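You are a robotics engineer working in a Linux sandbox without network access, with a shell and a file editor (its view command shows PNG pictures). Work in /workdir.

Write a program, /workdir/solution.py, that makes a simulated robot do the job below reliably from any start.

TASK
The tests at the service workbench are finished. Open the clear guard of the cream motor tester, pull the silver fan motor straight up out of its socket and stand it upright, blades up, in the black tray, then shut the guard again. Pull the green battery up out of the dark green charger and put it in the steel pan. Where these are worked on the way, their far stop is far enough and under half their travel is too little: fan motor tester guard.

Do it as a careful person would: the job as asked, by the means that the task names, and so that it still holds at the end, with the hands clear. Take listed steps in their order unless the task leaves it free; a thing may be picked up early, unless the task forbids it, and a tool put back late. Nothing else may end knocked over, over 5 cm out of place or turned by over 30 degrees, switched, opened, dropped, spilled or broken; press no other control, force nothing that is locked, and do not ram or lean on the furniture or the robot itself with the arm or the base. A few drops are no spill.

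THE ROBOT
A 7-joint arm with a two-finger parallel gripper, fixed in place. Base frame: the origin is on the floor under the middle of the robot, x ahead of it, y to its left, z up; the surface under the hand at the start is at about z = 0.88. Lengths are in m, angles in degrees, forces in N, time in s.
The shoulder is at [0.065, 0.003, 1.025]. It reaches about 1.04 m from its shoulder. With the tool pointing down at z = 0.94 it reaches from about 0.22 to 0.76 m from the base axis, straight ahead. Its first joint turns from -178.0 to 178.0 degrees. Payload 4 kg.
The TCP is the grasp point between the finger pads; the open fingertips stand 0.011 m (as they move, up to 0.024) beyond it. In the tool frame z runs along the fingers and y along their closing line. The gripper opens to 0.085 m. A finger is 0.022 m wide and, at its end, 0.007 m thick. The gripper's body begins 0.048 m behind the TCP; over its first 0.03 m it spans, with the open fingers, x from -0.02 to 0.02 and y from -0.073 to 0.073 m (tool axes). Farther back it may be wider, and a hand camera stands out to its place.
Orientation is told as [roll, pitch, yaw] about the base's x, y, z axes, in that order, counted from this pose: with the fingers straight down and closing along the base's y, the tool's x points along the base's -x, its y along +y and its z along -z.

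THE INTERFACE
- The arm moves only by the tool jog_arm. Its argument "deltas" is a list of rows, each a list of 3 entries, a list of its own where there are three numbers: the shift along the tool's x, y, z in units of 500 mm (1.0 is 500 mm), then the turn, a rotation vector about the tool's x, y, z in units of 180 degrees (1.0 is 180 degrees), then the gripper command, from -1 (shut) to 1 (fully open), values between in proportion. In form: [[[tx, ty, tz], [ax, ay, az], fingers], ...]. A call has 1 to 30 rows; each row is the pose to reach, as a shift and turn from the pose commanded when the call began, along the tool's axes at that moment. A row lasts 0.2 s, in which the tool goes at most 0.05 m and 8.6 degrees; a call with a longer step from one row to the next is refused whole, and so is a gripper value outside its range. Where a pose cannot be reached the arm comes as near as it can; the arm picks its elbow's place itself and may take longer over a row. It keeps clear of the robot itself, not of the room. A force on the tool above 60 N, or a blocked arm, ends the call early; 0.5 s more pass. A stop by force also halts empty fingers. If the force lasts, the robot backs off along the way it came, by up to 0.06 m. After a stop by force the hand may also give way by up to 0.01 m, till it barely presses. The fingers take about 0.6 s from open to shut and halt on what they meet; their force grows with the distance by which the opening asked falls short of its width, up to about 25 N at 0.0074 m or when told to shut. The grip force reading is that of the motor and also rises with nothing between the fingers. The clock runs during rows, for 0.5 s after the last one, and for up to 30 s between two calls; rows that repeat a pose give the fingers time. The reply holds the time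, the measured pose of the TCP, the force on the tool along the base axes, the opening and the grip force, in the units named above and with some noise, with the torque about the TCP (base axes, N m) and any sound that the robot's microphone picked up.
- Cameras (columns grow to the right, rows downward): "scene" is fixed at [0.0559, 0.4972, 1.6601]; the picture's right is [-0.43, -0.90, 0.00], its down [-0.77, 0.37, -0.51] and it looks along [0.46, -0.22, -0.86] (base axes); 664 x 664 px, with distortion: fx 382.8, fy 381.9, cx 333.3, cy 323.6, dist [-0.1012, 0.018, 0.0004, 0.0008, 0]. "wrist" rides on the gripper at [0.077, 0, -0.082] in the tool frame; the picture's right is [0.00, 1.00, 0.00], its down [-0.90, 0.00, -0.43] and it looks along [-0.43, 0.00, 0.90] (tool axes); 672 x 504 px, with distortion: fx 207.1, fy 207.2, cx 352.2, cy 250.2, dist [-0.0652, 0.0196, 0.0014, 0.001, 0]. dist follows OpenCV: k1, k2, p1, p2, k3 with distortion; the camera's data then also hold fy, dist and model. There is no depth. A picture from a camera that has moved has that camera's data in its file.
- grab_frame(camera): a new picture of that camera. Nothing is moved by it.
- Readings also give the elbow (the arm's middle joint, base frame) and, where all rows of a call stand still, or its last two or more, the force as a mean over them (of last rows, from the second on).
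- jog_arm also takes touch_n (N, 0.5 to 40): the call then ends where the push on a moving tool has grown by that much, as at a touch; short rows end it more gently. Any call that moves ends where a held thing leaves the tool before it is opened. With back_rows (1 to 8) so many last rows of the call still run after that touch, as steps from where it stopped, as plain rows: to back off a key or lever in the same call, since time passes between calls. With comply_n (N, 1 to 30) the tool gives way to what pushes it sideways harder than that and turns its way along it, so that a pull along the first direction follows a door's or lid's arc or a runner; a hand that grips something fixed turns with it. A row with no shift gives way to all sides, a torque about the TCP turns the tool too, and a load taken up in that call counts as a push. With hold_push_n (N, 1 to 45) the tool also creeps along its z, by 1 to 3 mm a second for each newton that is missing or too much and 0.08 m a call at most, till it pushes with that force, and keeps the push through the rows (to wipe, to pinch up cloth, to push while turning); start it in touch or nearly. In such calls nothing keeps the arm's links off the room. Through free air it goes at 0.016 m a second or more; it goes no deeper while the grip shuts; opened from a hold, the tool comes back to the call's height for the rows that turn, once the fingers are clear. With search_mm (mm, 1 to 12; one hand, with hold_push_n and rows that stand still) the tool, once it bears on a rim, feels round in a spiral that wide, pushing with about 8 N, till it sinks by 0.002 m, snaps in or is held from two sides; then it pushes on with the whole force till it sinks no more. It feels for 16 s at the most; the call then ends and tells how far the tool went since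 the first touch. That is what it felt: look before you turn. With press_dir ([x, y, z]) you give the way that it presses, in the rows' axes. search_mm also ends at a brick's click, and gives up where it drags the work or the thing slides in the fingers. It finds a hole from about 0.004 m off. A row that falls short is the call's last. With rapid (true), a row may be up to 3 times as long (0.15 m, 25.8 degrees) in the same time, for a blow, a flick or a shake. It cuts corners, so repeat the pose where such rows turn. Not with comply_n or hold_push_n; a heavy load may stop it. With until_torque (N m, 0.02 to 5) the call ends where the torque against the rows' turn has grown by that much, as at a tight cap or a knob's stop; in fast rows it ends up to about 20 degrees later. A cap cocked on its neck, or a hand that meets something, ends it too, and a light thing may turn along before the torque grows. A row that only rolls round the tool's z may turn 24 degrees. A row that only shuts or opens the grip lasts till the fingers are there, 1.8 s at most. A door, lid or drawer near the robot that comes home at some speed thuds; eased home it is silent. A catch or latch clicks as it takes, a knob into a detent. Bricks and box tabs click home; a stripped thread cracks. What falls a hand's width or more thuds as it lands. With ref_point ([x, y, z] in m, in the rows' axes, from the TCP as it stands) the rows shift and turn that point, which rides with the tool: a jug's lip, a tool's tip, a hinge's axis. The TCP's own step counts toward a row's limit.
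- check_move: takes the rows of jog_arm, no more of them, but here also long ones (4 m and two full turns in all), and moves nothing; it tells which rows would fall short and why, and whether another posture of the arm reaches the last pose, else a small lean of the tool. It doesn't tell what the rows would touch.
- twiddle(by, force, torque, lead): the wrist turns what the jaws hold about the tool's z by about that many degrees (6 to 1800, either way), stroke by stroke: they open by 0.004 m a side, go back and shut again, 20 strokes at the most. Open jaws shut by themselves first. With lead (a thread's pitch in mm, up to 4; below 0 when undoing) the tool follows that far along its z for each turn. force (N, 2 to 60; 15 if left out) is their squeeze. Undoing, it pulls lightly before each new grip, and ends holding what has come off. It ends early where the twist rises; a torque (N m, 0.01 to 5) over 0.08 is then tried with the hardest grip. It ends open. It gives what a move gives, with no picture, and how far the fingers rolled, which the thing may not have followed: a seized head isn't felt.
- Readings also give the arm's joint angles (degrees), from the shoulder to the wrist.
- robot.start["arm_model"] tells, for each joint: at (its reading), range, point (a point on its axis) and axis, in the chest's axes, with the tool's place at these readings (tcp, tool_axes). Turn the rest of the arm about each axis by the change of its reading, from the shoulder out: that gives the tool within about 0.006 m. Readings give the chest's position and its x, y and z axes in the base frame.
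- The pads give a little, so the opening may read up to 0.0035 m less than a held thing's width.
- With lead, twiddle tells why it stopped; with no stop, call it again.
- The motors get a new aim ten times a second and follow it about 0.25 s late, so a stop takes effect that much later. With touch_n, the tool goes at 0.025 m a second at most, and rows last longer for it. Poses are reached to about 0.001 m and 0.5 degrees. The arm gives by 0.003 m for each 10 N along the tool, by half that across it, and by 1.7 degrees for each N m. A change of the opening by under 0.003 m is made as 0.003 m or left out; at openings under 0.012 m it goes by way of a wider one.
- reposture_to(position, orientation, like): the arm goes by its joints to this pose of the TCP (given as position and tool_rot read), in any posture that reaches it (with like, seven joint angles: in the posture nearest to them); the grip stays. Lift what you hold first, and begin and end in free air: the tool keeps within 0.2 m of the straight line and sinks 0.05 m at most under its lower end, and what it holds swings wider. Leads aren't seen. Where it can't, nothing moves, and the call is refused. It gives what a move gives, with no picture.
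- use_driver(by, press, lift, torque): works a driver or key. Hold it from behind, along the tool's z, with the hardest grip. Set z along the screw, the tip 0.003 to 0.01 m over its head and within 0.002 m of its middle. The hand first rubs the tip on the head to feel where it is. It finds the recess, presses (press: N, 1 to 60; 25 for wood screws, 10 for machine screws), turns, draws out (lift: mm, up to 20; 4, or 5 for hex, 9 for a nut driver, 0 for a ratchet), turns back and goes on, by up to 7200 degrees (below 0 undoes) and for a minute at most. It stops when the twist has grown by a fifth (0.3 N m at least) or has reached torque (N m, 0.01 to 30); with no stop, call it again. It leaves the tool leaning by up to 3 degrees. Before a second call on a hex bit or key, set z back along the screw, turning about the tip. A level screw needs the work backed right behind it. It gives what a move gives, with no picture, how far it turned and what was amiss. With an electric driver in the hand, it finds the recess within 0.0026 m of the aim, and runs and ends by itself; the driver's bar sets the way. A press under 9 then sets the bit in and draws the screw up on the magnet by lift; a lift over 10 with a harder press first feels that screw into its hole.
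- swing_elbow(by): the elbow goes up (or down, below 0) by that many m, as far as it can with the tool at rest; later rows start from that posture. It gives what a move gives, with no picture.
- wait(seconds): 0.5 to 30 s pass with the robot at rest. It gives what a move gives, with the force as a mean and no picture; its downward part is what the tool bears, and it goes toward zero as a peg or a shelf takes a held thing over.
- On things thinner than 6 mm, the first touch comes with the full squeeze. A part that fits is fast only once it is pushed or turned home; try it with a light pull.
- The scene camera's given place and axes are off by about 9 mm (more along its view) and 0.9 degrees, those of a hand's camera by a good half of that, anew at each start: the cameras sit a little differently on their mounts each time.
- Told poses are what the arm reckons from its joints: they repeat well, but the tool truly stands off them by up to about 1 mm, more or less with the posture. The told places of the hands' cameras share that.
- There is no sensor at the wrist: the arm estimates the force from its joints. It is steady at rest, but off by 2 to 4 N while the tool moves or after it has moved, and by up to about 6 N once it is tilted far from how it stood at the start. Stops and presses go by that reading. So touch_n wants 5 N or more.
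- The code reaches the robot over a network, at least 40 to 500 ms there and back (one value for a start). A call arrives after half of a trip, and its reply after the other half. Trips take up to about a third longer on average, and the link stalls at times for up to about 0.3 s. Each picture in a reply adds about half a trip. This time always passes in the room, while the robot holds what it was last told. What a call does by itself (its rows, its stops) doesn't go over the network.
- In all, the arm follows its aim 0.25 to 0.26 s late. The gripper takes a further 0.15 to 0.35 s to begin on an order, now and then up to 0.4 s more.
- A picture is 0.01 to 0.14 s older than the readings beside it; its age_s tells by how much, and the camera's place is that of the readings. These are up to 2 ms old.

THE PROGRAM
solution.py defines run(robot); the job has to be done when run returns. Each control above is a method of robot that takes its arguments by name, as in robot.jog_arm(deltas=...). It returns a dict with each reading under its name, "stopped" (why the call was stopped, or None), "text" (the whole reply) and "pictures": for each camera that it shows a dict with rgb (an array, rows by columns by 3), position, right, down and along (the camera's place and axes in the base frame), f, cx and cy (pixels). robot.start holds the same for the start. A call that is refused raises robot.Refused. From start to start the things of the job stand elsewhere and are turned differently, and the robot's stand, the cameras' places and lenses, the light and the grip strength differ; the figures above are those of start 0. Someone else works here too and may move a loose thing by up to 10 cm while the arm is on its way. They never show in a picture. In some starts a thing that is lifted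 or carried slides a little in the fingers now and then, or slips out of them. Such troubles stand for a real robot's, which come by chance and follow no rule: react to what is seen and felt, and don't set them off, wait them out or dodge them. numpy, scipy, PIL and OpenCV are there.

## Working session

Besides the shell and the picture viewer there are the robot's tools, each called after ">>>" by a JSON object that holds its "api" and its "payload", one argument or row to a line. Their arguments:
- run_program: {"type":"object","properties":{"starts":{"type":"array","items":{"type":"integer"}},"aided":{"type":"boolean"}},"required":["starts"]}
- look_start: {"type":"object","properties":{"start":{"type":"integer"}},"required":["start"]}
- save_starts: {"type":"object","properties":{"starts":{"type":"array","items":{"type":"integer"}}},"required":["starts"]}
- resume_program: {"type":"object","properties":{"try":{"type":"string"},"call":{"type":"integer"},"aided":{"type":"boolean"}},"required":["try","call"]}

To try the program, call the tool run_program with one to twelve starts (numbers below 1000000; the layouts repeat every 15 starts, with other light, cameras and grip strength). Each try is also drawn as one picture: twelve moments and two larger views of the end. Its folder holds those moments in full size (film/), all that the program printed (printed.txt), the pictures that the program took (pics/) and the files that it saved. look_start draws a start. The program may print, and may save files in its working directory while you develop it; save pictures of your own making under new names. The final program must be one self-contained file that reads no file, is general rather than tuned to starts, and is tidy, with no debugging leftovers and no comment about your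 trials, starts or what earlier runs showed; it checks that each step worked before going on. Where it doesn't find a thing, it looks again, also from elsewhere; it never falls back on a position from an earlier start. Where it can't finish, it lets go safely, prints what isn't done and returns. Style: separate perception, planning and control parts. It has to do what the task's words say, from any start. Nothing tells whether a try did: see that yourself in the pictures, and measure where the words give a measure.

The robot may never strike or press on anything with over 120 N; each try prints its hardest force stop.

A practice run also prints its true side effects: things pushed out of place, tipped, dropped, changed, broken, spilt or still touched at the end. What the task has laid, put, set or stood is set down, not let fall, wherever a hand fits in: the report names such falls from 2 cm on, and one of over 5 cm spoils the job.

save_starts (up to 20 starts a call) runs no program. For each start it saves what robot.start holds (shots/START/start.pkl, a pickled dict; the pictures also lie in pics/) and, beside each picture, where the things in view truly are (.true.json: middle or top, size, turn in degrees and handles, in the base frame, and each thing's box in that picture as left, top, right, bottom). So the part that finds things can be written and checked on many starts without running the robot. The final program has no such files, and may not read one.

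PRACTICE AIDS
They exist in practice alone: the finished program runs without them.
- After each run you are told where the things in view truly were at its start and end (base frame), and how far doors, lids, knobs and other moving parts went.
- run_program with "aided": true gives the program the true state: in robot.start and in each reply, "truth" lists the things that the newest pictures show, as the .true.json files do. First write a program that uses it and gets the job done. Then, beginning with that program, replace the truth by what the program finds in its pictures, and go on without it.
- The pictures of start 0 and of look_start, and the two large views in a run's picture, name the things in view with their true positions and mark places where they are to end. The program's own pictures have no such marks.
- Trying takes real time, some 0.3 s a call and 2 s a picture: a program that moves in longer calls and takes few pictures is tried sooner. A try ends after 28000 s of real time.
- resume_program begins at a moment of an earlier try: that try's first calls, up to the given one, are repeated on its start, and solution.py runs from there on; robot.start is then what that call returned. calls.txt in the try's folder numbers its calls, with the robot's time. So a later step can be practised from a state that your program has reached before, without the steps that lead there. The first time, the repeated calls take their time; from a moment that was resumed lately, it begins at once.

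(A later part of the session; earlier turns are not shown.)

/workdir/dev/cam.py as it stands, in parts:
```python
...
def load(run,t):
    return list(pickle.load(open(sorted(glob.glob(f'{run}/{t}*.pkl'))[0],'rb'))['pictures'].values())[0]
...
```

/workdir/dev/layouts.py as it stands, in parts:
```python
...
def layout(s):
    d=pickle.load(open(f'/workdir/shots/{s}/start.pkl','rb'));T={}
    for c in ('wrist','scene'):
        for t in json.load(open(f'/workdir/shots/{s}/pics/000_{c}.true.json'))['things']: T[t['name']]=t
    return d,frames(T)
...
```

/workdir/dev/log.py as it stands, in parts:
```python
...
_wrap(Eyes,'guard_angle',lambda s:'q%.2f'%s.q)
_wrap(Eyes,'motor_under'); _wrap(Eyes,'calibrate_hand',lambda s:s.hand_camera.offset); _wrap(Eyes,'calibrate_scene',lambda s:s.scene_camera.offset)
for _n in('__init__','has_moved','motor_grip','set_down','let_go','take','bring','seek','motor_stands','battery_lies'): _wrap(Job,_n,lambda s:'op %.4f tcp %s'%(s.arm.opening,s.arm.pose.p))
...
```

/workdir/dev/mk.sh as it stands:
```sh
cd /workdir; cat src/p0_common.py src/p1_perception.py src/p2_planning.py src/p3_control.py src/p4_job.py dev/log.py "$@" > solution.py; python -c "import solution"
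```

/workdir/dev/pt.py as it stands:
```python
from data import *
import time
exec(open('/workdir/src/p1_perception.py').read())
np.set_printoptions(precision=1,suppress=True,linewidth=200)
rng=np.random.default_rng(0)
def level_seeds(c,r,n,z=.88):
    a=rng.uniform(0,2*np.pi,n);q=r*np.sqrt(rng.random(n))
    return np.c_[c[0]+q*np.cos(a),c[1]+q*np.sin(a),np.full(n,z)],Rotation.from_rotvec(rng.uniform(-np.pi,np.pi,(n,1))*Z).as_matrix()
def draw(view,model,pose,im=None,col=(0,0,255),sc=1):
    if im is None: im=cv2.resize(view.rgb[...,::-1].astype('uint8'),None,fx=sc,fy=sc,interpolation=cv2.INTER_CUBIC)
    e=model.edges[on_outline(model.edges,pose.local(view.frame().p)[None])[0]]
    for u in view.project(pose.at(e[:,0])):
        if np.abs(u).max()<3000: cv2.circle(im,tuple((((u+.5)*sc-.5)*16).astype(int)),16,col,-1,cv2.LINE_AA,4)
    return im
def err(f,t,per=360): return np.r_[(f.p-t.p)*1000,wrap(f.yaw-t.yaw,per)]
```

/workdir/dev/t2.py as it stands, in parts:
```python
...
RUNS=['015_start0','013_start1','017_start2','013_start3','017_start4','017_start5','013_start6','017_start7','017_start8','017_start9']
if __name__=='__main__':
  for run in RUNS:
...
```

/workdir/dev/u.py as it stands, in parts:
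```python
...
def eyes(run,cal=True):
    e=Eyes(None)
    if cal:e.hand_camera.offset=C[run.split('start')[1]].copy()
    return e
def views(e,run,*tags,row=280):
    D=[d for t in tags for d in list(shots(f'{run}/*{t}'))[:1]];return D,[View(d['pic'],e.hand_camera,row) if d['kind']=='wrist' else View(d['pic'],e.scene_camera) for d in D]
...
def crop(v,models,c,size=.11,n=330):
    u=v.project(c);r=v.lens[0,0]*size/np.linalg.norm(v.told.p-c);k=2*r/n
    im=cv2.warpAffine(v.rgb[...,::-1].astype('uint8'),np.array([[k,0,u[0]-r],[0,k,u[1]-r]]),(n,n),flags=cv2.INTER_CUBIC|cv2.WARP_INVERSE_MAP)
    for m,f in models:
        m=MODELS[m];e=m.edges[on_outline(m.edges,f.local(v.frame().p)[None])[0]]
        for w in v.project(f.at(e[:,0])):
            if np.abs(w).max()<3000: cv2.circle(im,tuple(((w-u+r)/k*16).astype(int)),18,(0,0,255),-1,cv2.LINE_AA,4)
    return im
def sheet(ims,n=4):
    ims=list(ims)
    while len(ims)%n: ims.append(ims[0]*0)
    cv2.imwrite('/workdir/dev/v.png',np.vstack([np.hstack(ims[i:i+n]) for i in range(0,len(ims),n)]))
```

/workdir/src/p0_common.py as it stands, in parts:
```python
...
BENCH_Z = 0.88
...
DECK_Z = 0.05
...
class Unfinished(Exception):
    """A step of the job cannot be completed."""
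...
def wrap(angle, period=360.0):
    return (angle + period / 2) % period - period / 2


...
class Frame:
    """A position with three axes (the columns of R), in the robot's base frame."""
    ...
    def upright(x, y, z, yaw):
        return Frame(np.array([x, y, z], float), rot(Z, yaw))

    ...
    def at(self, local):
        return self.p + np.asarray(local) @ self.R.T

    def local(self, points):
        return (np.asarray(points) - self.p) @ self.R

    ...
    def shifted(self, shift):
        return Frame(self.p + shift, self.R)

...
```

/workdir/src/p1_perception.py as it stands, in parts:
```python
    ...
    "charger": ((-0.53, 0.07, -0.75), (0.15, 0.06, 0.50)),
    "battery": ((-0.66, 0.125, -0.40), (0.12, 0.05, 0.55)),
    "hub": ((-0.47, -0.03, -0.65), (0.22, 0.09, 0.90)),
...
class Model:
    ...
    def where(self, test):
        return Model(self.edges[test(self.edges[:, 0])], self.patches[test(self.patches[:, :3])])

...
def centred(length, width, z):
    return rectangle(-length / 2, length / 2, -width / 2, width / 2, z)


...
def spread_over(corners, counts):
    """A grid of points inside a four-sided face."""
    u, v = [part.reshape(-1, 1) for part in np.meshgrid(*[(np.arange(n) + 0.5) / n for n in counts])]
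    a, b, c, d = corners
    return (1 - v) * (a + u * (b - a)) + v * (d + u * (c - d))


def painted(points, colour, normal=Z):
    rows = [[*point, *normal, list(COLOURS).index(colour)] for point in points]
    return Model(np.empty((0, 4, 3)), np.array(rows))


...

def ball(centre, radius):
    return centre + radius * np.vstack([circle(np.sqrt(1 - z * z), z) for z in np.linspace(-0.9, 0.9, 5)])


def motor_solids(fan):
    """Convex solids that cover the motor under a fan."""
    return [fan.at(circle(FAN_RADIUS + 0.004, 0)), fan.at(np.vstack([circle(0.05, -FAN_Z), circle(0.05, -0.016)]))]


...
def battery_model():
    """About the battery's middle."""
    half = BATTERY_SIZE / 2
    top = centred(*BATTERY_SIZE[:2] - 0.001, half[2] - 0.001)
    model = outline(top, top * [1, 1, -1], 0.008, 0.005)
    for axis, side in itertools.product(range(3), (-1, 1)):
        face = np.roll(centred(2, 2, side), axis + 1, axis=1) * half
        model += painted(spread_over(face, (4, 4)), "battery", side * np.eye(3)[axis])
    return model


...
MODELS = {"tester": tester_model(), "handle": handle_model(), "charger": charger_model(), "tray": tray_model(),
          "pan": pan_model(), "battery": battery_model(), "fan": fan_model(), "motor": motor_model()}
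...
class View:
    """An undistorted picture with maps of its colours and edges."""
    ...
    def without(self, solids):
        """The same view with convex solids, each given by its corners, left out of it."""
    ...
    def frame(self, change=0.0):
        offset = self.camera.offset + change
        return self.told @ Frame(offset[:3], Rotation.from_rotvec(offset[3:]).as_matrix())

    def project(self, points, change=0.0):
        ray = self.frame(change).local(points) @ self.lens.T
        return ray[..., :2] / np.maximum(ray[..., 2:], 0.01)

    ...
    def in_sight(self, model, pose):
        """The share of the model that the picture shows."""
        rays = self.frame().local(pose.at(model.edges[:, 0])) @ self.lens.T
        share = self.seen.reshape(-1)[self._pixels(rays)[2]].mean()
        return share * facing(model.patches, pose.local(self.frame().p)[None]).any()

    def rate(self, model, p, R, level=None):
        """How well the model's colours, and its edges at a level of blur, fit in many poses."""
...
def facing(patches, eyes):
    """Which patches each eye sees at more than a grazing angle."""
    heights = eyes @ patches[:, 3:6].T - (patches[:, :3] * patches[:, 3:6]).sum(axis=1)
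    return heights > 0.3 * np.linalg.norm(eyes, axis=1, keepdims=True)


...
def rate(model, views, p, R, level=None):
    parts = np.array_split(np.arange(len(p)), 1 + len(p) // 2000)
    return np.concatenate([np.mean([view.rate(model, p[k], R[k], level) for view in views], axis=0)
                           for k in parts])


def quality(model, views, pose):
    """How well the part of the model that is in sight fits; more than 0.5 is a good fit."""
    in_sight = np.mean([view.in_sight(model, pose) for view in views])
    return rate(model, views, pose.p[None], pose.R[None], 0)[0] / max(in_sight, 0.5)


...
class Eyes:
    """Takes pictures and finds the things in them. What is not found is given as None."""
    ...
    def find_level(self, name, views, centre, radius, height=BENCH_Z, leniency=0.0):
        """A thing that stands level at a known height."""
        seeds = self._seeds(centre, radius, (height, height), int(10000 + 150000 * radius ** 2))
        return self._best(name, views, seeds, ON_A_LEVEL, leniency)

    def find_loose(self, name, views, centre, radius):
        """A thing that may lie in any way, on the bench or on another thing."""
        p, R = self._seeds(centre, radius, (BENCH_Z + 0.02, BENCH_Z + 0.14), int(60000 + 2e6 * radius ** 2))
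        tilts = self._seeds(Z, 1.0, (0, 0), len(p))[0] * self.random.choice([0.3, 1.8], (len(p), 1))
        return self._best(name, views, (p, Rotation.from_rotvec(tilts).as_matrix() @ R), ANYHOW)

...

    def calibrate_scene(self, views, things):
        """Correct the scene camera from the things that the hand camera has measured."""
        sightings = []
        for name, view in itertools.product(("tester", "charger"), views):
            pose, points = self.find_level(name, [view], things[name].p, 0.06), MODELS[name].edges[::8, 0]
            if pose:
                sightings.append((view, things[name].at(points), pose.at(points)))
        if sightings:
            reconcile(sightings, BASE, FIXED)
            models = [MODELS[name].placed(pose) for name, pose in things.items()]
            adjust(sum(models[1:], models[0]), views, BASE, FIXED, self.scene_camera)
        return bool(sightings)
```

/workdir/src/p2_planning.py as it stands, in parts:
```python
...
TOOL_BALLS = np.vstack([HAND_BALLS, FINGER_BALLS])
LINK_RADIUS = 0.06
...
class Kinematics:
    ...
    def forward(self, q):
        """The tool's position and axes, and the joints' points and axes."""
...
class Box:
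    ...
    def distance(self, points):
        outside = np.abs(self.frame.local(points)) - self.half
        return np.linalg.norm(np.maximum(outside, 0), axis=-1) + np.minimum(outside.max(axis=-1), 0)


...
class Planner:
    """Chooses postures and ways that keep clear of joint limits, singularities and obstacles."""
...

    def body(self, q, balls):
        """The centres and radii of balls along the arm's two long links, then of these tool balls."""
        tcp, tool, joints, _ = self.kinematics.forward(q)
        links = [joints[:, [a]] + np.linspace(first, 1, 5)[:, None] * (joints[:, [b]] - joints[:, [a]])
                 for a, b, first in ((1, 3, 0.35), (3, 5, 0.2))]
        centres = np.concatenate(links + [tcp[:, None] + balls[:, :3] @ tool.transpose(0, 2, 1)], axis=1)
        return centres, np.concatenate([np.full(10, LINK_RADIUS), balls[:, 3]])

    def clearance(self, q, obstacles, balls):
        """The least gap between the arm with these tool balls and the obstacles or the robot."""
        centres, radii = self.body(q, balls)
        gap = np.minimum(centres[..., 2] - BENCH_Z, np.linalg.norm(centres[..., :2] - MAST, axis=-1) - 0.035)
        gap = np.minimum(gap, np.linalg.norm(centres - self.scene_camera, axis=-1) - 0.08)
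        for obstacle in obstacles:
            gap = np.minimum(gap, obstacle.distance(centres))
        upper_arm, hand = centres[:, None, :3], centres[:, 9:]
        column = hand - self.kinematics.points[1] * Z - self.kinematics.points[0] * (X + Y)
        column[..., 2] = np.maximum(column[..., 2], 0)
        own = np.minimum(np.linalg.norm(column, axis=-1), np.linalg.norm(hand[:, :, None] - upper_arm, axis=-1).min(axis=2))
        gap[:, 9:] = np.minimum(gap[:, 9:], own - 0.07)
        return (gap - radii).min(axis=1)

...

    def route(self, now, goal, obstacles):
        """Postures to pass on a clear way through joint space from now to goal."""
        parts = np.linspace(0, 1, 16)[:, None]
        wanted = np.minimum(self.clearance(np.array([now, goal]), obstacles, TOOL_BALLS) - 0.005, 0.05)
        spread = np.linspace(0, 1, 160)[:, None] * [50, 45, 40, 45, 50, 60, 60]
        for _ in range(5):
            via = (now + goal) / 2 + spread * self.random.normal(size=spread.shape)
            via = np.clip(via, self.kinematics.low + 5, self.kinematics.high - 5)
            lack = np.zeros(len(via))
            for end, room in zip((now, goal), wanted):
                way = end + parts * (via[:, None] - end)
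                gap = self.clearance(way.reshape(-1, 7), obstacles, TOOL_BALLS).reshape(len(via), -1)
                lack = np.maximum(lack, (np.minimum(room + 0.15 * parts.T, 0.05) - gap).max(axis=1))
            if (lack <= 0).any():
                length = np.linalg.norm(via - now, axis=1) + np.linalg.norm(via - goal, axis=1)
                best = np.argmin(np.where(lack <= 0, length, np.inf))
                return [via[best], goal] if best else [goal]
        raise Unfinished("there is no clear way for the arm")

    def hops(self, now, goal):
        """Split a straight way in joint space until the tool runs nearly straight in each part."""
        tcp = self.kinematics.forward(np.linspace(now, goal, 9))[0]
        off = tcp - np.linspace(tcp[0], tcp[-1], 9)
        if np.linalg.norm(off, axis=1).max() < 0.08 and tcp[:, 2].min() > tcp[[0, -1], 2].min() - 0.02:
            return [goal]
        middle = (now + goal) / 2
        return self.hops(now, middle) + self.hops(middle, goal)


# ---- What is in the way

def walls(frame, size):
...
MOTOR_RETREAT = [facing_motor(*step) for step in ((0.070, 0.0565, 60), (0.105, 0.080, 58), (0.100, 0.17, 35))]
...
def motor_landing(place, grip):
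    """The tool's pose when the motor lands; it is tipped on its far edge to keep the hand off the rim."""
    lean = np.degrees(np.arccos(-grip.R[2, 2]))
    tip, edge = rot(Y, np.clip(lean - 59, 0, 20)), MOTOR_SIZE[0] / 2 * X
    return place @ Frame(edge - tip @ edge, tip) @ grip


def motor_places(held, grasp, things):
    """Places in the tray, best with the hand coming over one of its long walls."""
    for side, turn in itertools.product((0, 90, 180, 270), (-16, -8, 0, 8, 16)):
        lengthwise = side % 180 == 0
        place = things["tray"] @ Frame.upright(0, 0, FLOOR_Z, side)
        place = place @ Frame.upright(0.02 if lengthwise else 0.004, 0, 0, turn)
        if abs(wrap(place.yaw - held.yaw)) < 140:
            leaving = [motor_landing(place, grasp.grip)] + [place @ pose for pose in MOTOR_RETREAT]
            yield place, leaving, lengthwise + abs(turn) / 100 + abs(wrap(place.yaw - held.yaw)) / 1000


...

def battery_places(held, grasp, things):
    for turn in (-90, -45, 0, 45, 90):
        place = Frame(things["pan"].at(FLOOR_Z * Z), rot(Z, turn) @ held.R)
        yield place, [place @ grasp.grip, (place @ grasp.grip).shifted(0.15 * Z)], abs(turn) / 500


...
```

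View /workdir/runs/020_start10/film.png

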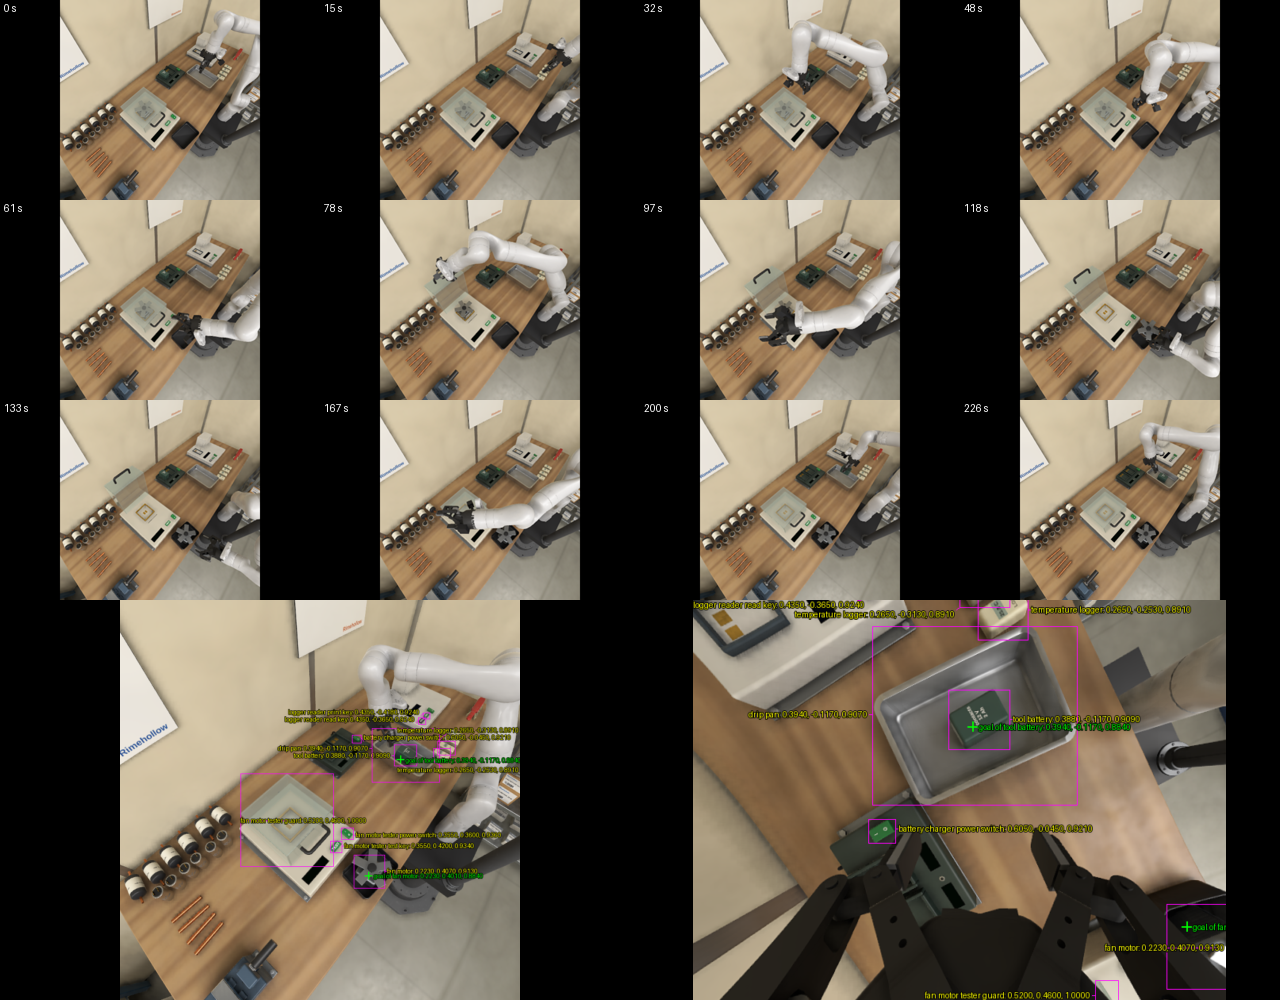

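```bash
cd /workdir/dev && ls ../runs/020_start10/pics | grep png | tr '\n' ' '; cat ../runs/020_start10/pics/00[1-9]_wrist.json | head -c 600; cat > w.py <<'EOF'
from u import *
import json,os,re
def pics(run):
    "pictures in the order taken; index 0 is unused (start), so pic n of the log is entry n"
    return [None]+[f for f in sorted(glob.glob(f'/workdir/runs/{run}/pics/*.png')) if not os.path.basename(f).startswith('000')]
def pic(f):
    d=json.load(open(f[:-4]+'.json'));d['rgb']=cv2.imread(f)[...,::-1].copy();return d
def run_eyes(run):
    e=Eyes(None);t=open(f'/workdir/runs/{run}/log.txt').read()
    for k,c in(('calibrate_hand',e.hand_camera),('calibrate_scene',e.scene_camera)):
        m=re.findall(k+r'.*\[([-0-9. e]+)\]\n',t)
        if m:c.offset=np.array(m[-1].split(),float)
    return e
def view(e,run,n):
    f=pics(run)[n];return View(pic(f),e.hand_camera,280) if 'wrist' in f else View(pic(f),e.scene_camera)
if __name__=='__main__':
    ims=[]
    for a in sys.argv[3:]:
        run,ns=a.split(':')
        for n in ns.split(','):
            im=cv2.imread(pics(run)[int(n)]);im=im[80:584] if im.shape[0]>600 else im;im=cv2.copyMakeBorder(im,0,0,0,672-im.shape[1],0)
            im=cv2.resize(im,None,fx=float(sys.argv[2]),fy=float(sys.argv[2]),interpolation=cv2.INTER_AREA);cv2.putText(im,run+':'+n,(5,16),0,.5,(0,0,255),1);ims.append(im)
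    sheet(ims,int(sys.argv[1]))
EOF
python w.py 3 .72 020_start10:1,3,7,20,26,29,30,31,22
```

```text
000_scene.png 000_wrist.png 005_wrist.png 006_scene.png 009_wrist.png 013_wrist.png 017_wrist.png 021_wrist.png 025_wrist.png 029_wrist.png 030_scene.png 033_wrist.png 034_scene.png 039_wrist.png 040_scene.png 046_wrist.png 060_wrist.png 064_wrist.png 072_wrist.png 076_wrist.png 086_wrist.png 087_scene.png 089_wrist.png 098_wrist.png 101_wrist.png 106_wrist.png 119_wrist.png 127_wrist.png 130_wrist.png 141_wrist.png 142_scene.png 152_wrist.png 156_wrist.png {"position": [0.5302, 0.3212, 1.2483], "right": [1.0, 0.002, 0.0028], "down": [0.0018, -0.9958, 0.0923], "along": [0.003, -0.0923, -0.9958], "f": 207.1, "cx": 352.2, "cy": 250.2, "fy": 207.2, "dist": [-0.0652, 0.0196, 0.0014, 0.001, 0], "model": "radial", "age_s": 0.036}{"position": [0.5302, 0.3213, 1.2482], "right": [1.0, 0.002, 0.0028], "down": [0.0018, -0.9958, 0.0923], "along": [0.0029, -0.0923, -0.9958], "f": 207.1, "cx": 352.2, "cy": 250.2, "fy": 207.2, "dist": [-0.0652, 0.0196, 0.0014, 0.001, 0], "model": "radial", "age_s": 0.028}
```

View /workdir/dev/v.png

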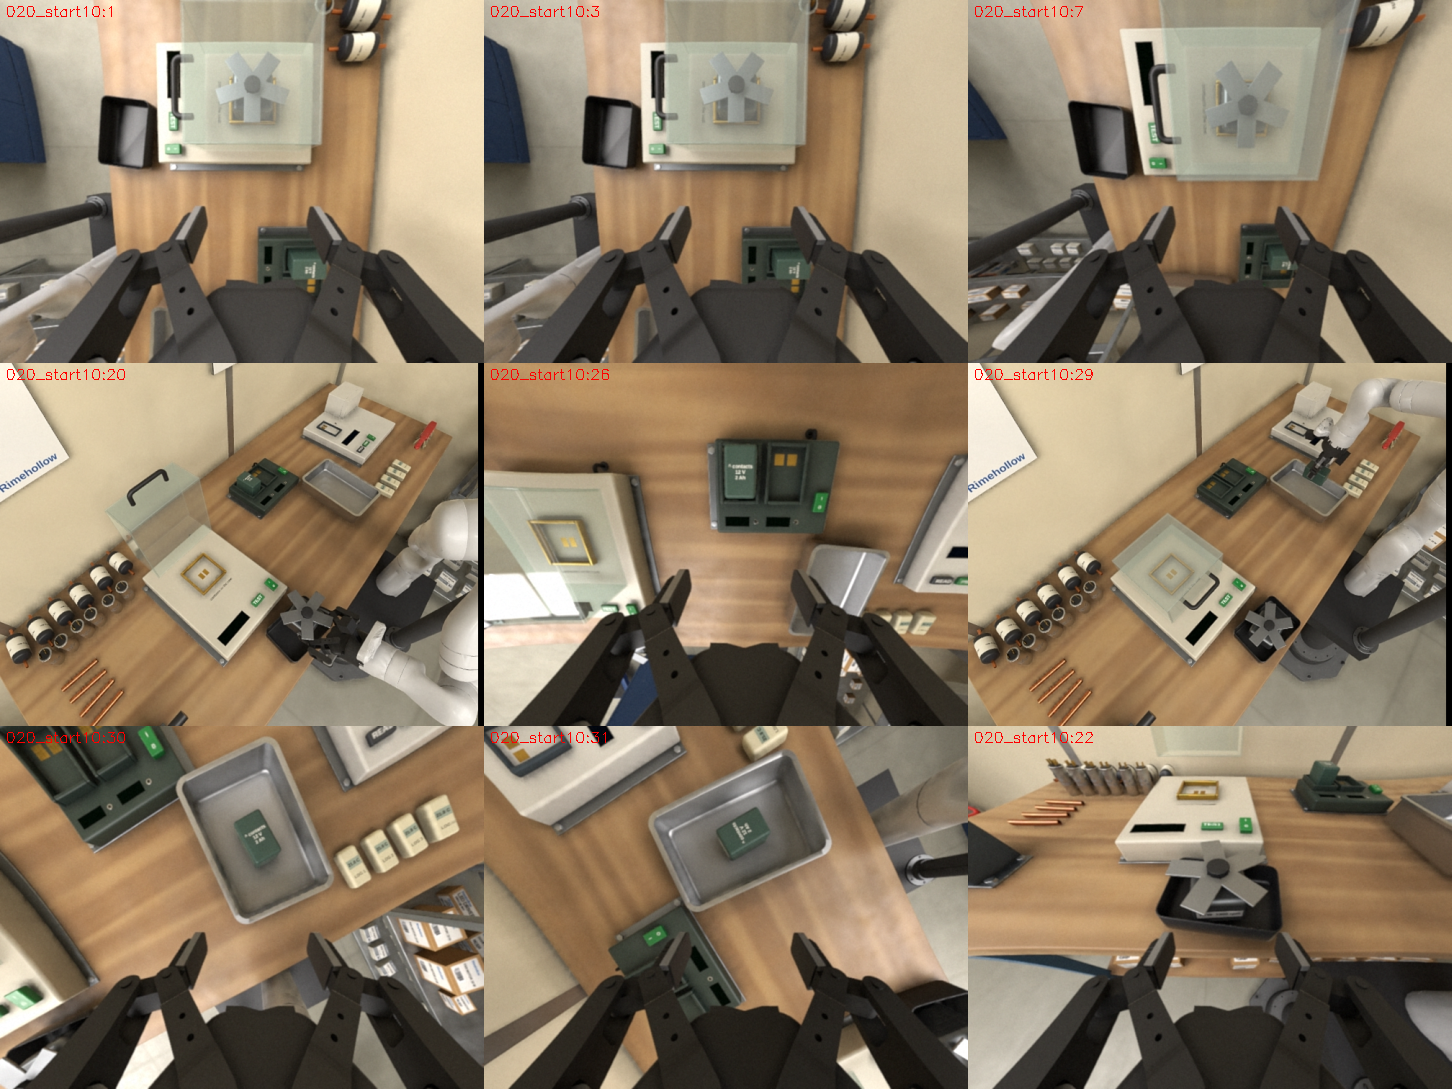

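```bash
cd /workdir/dev && cat > u7.py <<'EOF'
from w import *
exec(open('../src/p2_planning.py').read())
def tones(v):
    r,g,b=np.log(cv2.GaussianBlur(v.rgb,(0,0),1.)+8).transpose(2,0,1);tone=np.dstack([r-b,g-(r+b)/2,g]);wood=(r-b>.42)&(r-g>.12)&(g>3.6);return tone-np.median(tone[wood],0)
def bat(v,f,tag):
    T=tones(v);P=MODELS['battery'].patches;sh=facing(P,f.local(v.frame().p)[None])[0];u=v.project(f.at(P[:,:3])).round().astype(int);o=[]
    for n in np.unique(P[sh,3:6],axis=0):
        k=sh&(P[:,3:6]==n).all(1);t=T[u[k,1],u[k,0]];o.append('%s%s'%('top' if n[2] else 'side',(np.median(t,0)*100).round().astype(int)))
    return '%s q%.2f c%.2f '%(tag,quality(MODELS['battery'],[v],f),v.rate(MODELS['battery'],f.p[None],f.R[None])[0])+' '.join(o)
e=run_eyes('020_start10');f=Frame.upright(.388,-.117,.909,0)
for n in(30,31):print(bat(view(e,'020_start10',n),f,str(n)))
for run in RUNS:
    e=eyes(run);o=[]
    for tag in('look_battery','bat_done'):
        D,V=views(e,run,tag)
        if D:o.append(bat(V[0],D[0]['F']['battery'].shifted(.025*Z),tag[:4]))
    print(run[4:],*o)
print('tray checks')
for run in RUNS:
    e=eyes(run);d0,_=layout(int(run.split('start')[1]));P=Planner(d0)
    D,V=views(e,run,'01_look_s','06_guard_s','08_look_s');T=D[0]['F'];e.calibrate_scene(V,{k:T[k] for k in('tester','charger','tray','pan')});o=[]
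    for tag in('motor_up_s','motor_mid_s','motor_over_s'):
        D,V=views(e,run,tag);d=D[0];c,r=P.body(d['q'][None],TOOL_BALLS);fan=d['F']['motor'].shifted(.066*Z)
        v=V[0].without(motor_solids(fan)+[ball(a,b+.005) for a,b in zip(c[0],r)]);t=d['F']['tray']
        e.find_level('tray',[v],t.p,.13);o.append('%s s%.2f old%.2f new%.2f d%.0f |'%(tag[6:-2],v.in_sight(MODELS['tray'],t),quality(MODELS['tray'],[v],t),e.q,1000*e.raw.distance(t)))
    print(run[4:],*o)
EOF
python u7.py
```

```text
30 q0.41 c0.23 top[-59  10 -29]
31 q0.46 c0.26 top[-62  11 -27]
start0 look q0.56 c0.37 top[-60  11 -19] bat_ q0.26 c-0.09 top[-65   6  -7]
start1 look q0.61 c0.31 top[-65  11 -15] bat_ q0.36 c0.07 top[-68   8  -7]
start2 look q0.61 c0.36 top[-64  10 -20] bat_ q0.31 c-0.08 top[-65   7  -2]
start3 look q0.61 c0.31 top[-64  11 -15] bat_ q0.37 c-0.00 top[-66   8  -7]
start4 look q0.61 c0.34 top[-63  11 -14] bat_ q0.36 c-0.01 top[-66   8  -2]
start5 look q0.59 c0.30 top[-63  11 -20]
start6 look q0.60 c0.29 top[-63  11 -21] bat_ q0.41 c0.17 top[-64   8 -18]
start7 look q0.65 c0.44 top[-63  11 -20] bat_ q0.37 c0.13 top[-66   8  -8]
start8 look q0.60 c0.28 top[-63  11 -18] bat_ q0.29 c-0.07 top[-67   7  -1]
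start9 look q0.62 c0.35 top[-64  11 -19] bat_ q0.41 c0.07 top[-67   8   2]
tray checks
start0 up s0.45 old0.71 new0.73 d2 | mid s0.12 old0.23 new0.19 d61 | over s0.24 old0.33 new0.35 d34 |
start1 up s1.00 old0.33 new0.35 d7 | mid s0.51 old0.40 new0.23 d17 | over s0.58 old0.32 new0.35 d9 |
start2 up s1.00 old0.35 new0.29 d23 | mid s0.30 old0.25 new0.31 d7 | over s0.28 old0.20 new0.18 d13 |
start3 up s1.00 old0.72 new0.71 d0 | mid s0.56 old0.78 new0.77 d0 | over s0.35 old0.37 new0.40 d18 |
start4 up s1.00 old0.54 new0.53 d1 | mid s0.65 old0.71 new0.69 d1 | over s0.56 old0.47 new0.55 d6 |
start5 up s0.02 old-0.03 new0.07 d84 | mid s0.31 old0.42 new0.42 d1 | over s0.20 old0.28 new0.31 d1 |
start6 up s1.00 old0.48 new0.48 d2 | mid s1.00 old0.50 new0.50 d2 | over s0.62 old0.57 new0.58 d17 |
start7 up s0.50 old0.56 new0.56 d1 | mid s0.33 old0.42 new0.43 d1 | over s0.29 old0.33 new0.46 d52 |
start8 up s0.48 old0.75 new0.74 d2 | mid s1.00 old0.78 new0.77 d2 | over s0.32 old0.47 new0.46 d3 |
start9 up s0.35 old0.25 new0.26 d4 | mid s0.34 old0.29 new0.29 d34 | over s0.67 old0.37 new0.38 d13 |
```

```bash
cd /workdir && python - <<'EOF'
s=open('src/p2_planning.py').read()
a=s.index('    def route(');b=s.index('    def hops(')
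s=s[:a]+'''    def route(self, now, goal, obstacles):
        """Postures to pass on a clear way through joint space from now to goal."""
        def clear(starts, ends, room):
            """Which straight ways keep their distance; close to their start, room is enough."""
            parts = np.linspace(0, 1, 16)[:, None]
            ways = starts[..., None, :] + parts * (ends - starts)[:, None]
            gap = self.clearance(ways.reshape(-1, 7), obstacles, TOOL_BALLS).reshape(len(ends), -1)
            return (gap >= np.minimum(room + 0.15 * parts.T, 0.05)).all(axis=1)

        def length(a, b):
            return np.linalg.norm(a - b, axis=-1)

        rooms = self.clearance(np.array([now, goal]), obstacles, TOOL_BALLS) - 0.005
        spread = np.linspace(0, 1, 200)[:, None] * [50, 45, 40, 45, 50, 60, 60]
        for share in (0.0, 0.0, 0.5, 0.5, 0.5, 0.5):
            middles = now + (0.5 + self.random.uniform(-share, share, (len(spread), 1))) * (goal - now)
            vias = middles + spread * self.random.normal(size=spread.shape)
            vias = np.clip(vias, self.kinematics.low + 5, self.kinematics.high - 5)
            leaving, arriving = clear(now, vias, rooms[0]), clear(goal, vias, rooms[1])
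            if (leaving & arriving).any():
                best = np.argmin(np.where(leaving & arriving, length(now, vias) + length(vias, goal), np.inf))
                return [vias[best], goal] if best or share else [goal]
            if share and leaving.any() and arriving.any():
                firsts, seconds = self.random.choice(vias[leaving], 300), self.random.choice(vias[arriving], 300)
                total = length(now, firsts) + length(firsts, seconds) + length(seconds, goal)
                total[~clear(firsts, seconds, 0.05)] = np.inf
                if np.isfinite(total.min()):
                    return [firsts[total.argmin()], seconds[total.argmin()], goal]
        raise Unfinished("there is no clear way for the arm")

'''+s[b:]
# the body() helper is no longer needed apart from clearance
a=s.index('    def body(');b=s.index('        gap = np.minimum(centres[..., 2] - BENCH_Z')
s=s[:a]+'''    def clearance(self, q, obstacles, balls):
        """The least gap between the arm with these tool balls and the obstacles or the robot."""
        tcp, tool, joints, _ = self.kinematics.forward(q)
        parts = np.array([0.35, 0.7, 1.0])[:, None]
        links = [joints[:, [a]] + parts * (joints[:, [b]] - joints[:, [a]]) for a, b in ((1, 3), (3, 5))]
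        centres = np.concatenate(links + [tcp[:, None] + balls[:, :3] @ tool.transpose(0, 2, 1)], axis=1)
        radii = np.concatenate([np.full(6, LINK_RADIUS), balls[:, 3]])
'''+s[b:]
a=s.index('        upper_arm, hand =');b=s.index('        return (gap - radii)')
s=s[:a]+'''        hand = centres[:, 5:]
        column = hand - joints[:, [1]]
        column[..., 2] = np.maximum(column[..., 2], 0)
        upper_arm = hand[:, :, None] - links[0][:, None, :2]
        own = np.minimum(np.linalg.norm(column, axis=-1), np.linalg.norm(upper_arm, axis=-1).min(axis=2))
        gap[:, 5:] = np.minimum(gap[:, 5:], own - 0.07)
'''+s[b:]
s=s.replace('''def motor_places(held, grasp, things):''','''def motor_leaving(place, grip):
    return [motor_landing(place, grip)] + [place @ pose for pose in MOTOR_RETREAT]


def seat_places(held, grasp, things):
    """The motor's socket, where it can wait."""
    for side in (0, 90, 180, 270):
        place = things["tester"] @ Frame.upright(0, 0, DECK_Z, side)
        yield place, motor_leaving(place, grasp.grip), abs(wrap(side)) / 500


def tray_places(held, grasp, things):''')
s=s.replace('''            leaving = [motor_landing(place, grasp.grip)] + [place @ pose for pose in MOTOR_RETREAT]
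            yield place, leaving, lengthwise + abs(turn) / 100 + abs(wrap(place.yaw - held.yaw)) / 1000''','''            cost = lengthwise + abs(turn) / 100 + abs(wrap(place.yaw - held.yaw)) / 1000
            yield place, motor_leaving(place, grasp.grip), cost''')
s=s.replace("def battery_places(","def pan_places(")
open('src/p2_planning.py','w').write(s)

s=open('src/p1_perception.py').read()
a=s.index('    def calibrate_scene(');s=s[:a].rstrip()+'\n\n\n'
a=s.index('def ball(');b=s.index('def motor_solids');s=s[:a]+s[b:]
s=s.replace('''        face = np.roll(centred(2, 2, side), axis + 1, axis=1) * half
        model += painted(spread_over(face, (4, 4)), "battery", side * np.eye(3)[axis])''','''        points = spread_over(np.roll(centred(2, 2, side), axis + 1, axis=1) * half, (5, 5))
        model += painted(points[np.abs(points[:, 0]) > 0.022], "battery", side * np.eye(3)[axis])''')
s=s.replace('''    """About the battery's middle."""''','''    """About the battery's middle; the middle of its faces may bear print."""''')
s=s.replace('"battery": ((-0.66, 0.125, -0.40), (0.12, 0.05, 0.55))','"battery": ((-0.64, 0.11, -0.35), (0.14, 0.05, 0.60))')
open('src/p1_perception.py','w').write(s)
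EOF
cd dev; sed -i 's/motor_places/tray_places/;s/battery_places/pan_places/' u6.py; python u6.py | tail -3; sed -i "/^print('tray checks')/,\$d" u7.py; python u7.py | cut -c1-100
cat > u8.py <<'EOF'
from w import *
def tones(v):
    r,g,b=np.log(cv2.GaussianBlur(v.rgb,(0,0),1.)+8).transpose(2,0,1);tone=np.dstack([r-b,g-(r+b)/2,g]);wood=(r-b>.42)&(r-g>.12)&(g>3.6);return tone-np.median(tone[wood],0)
ims=[]
for run,tag in [('013_start1','motor_up_s'),('017_start2','motor_up_s'),('017_start4','motor_up_s'),('013_start6','motor_up_s')]:
    e=eyes(run);D,V=views(e,run,tag);t=D[0]['F']['tray'];e.find_level('tray',V,t.p,.03);f=e.raw
    P=MODELS['tray'].patches[:35];u=V[0].project(f.at(P[:,:3])).round().astype(int);T=tones(V[0])[u[:,1],u[:,0]]
    print(run,'%.2f'%e.q,(np.percentile(T,[10,50,90],axis=0)*100).round().ravel());ims.append(crop(V[0],[('tray',f)],t.p,.15))
e=run_eyes('020_start10');v=view(e,'020_start10',26);f=e.find_level('battery',[v],[.63,.054],.1,.94);print(f.p,e.q);ims.append(crop(v,[('battery',f)],f.p,.08))
e=eyes('017_start5');D,V=views(e,'017_start5','fail',row=None);t=D[0]['all']['tool battery'];e.find_loose('battery',V,t['centre'],.15);f=e.raw;print(t,f.p*1000,f.tilt,e.q);ims.append(crop(V[0],[('battery',f)],np.array(t['centre']),.08))
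e=run_eyes('020_start10');V=[view(e,'020_start10',n) for n in(30,31)];f=e.find_loose('battery',V,[.39,-.117],.15);print(f.p*1000,f.tilt,e.q);ims+=[crop(v,[('battery',f)],f.p,.08) for v in V]
sheet(ims)
EOF
python u8.py
```

```text
12 l2 l1 c1 p1 t1 g2 t1 m1 g2 c1 p2 b1 p2
13 l2 l1 c1 p1 t1 g2 t1 m1 g1 c2 p1 b1 p2
14 l1 l1 c1 p1 t1 g1 t1 m2 g2 c2 p1 b1 p2
30 q0.78 c0.96 top[-61  12 -32]
31 q0.80 c0.94 top[-64  12 -29]
start0 look q0.86 c0.97 top[-63  11 -21] bat_ q0.64 c0.67 top[-66   8 -13]
start1 look q0.94 c0.97 top[-67  11 -17] bat_ q0.68 c0.70 top[-68   9 -12]
start2 look q0.91 c0.97 top[-64  11 -22] bat_ q0.66 c0.62 top[-66   9  -8]
start3 look q0.94 c0.99 top[-65  11 -18] bat_ q0.75 c0.74 top[-67   8 -13]
start4 look q0.92 c0.96 top[-64  11 -17] bat_ q0.70 c0.67 top[-66   9  -8]
start5 look q0.93 c0.99 top[-63  11 -21]
start6 look q0.95 c0.99 top[-64  12 -23] bat_ q0.78 c0.90 top[-65   9 -23]
start7 look q0.92 c0.98 top[-64  11 -23] bat_ q0.70 c0.78 top[-67   9 -13]
start8 look q0.96 c0.99 top[-64  12 -21] bat_ q0.68 c0.71 top[-68  10 -10]
start9 look q0.94 c0.98 top[-64  12 -21] bat_ q0.70 c0.65 top[-69  11  -6]
013_start1 0.31 [ -59.   -5. -189.  -59.   -5.  -27.  -45.   -2.   11.]
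017_start2 0.34 [ -57.   -5. -183.  -56.   -5.  -35.  -32.   -1.    7.]
017_start4 0.44 [ -59.   -6. -189.  -57.   -5.  -75.  -46.   -3.    4.]
013_start6 0.49 [ -57.   -6. -192.  -56.   -5.  -51.  -43.   -2.    7.]
[0.6 0.1 0.9] 0.9427483632014348
{'name': 'tool battery', 'centre': [0.585, 0.114, 0.951], 'size': [0.048, 0.076, 0.05], 'yaw': -92.0, 'tilt': 18, 'foot_top_z': [0.915, 0.986]} [609.9  96.6 891.1] 101.78982850939175 0.5653638203938802
[ 388.4 -117.   906.1] 1.7578860022002758 0.811373930507236
```

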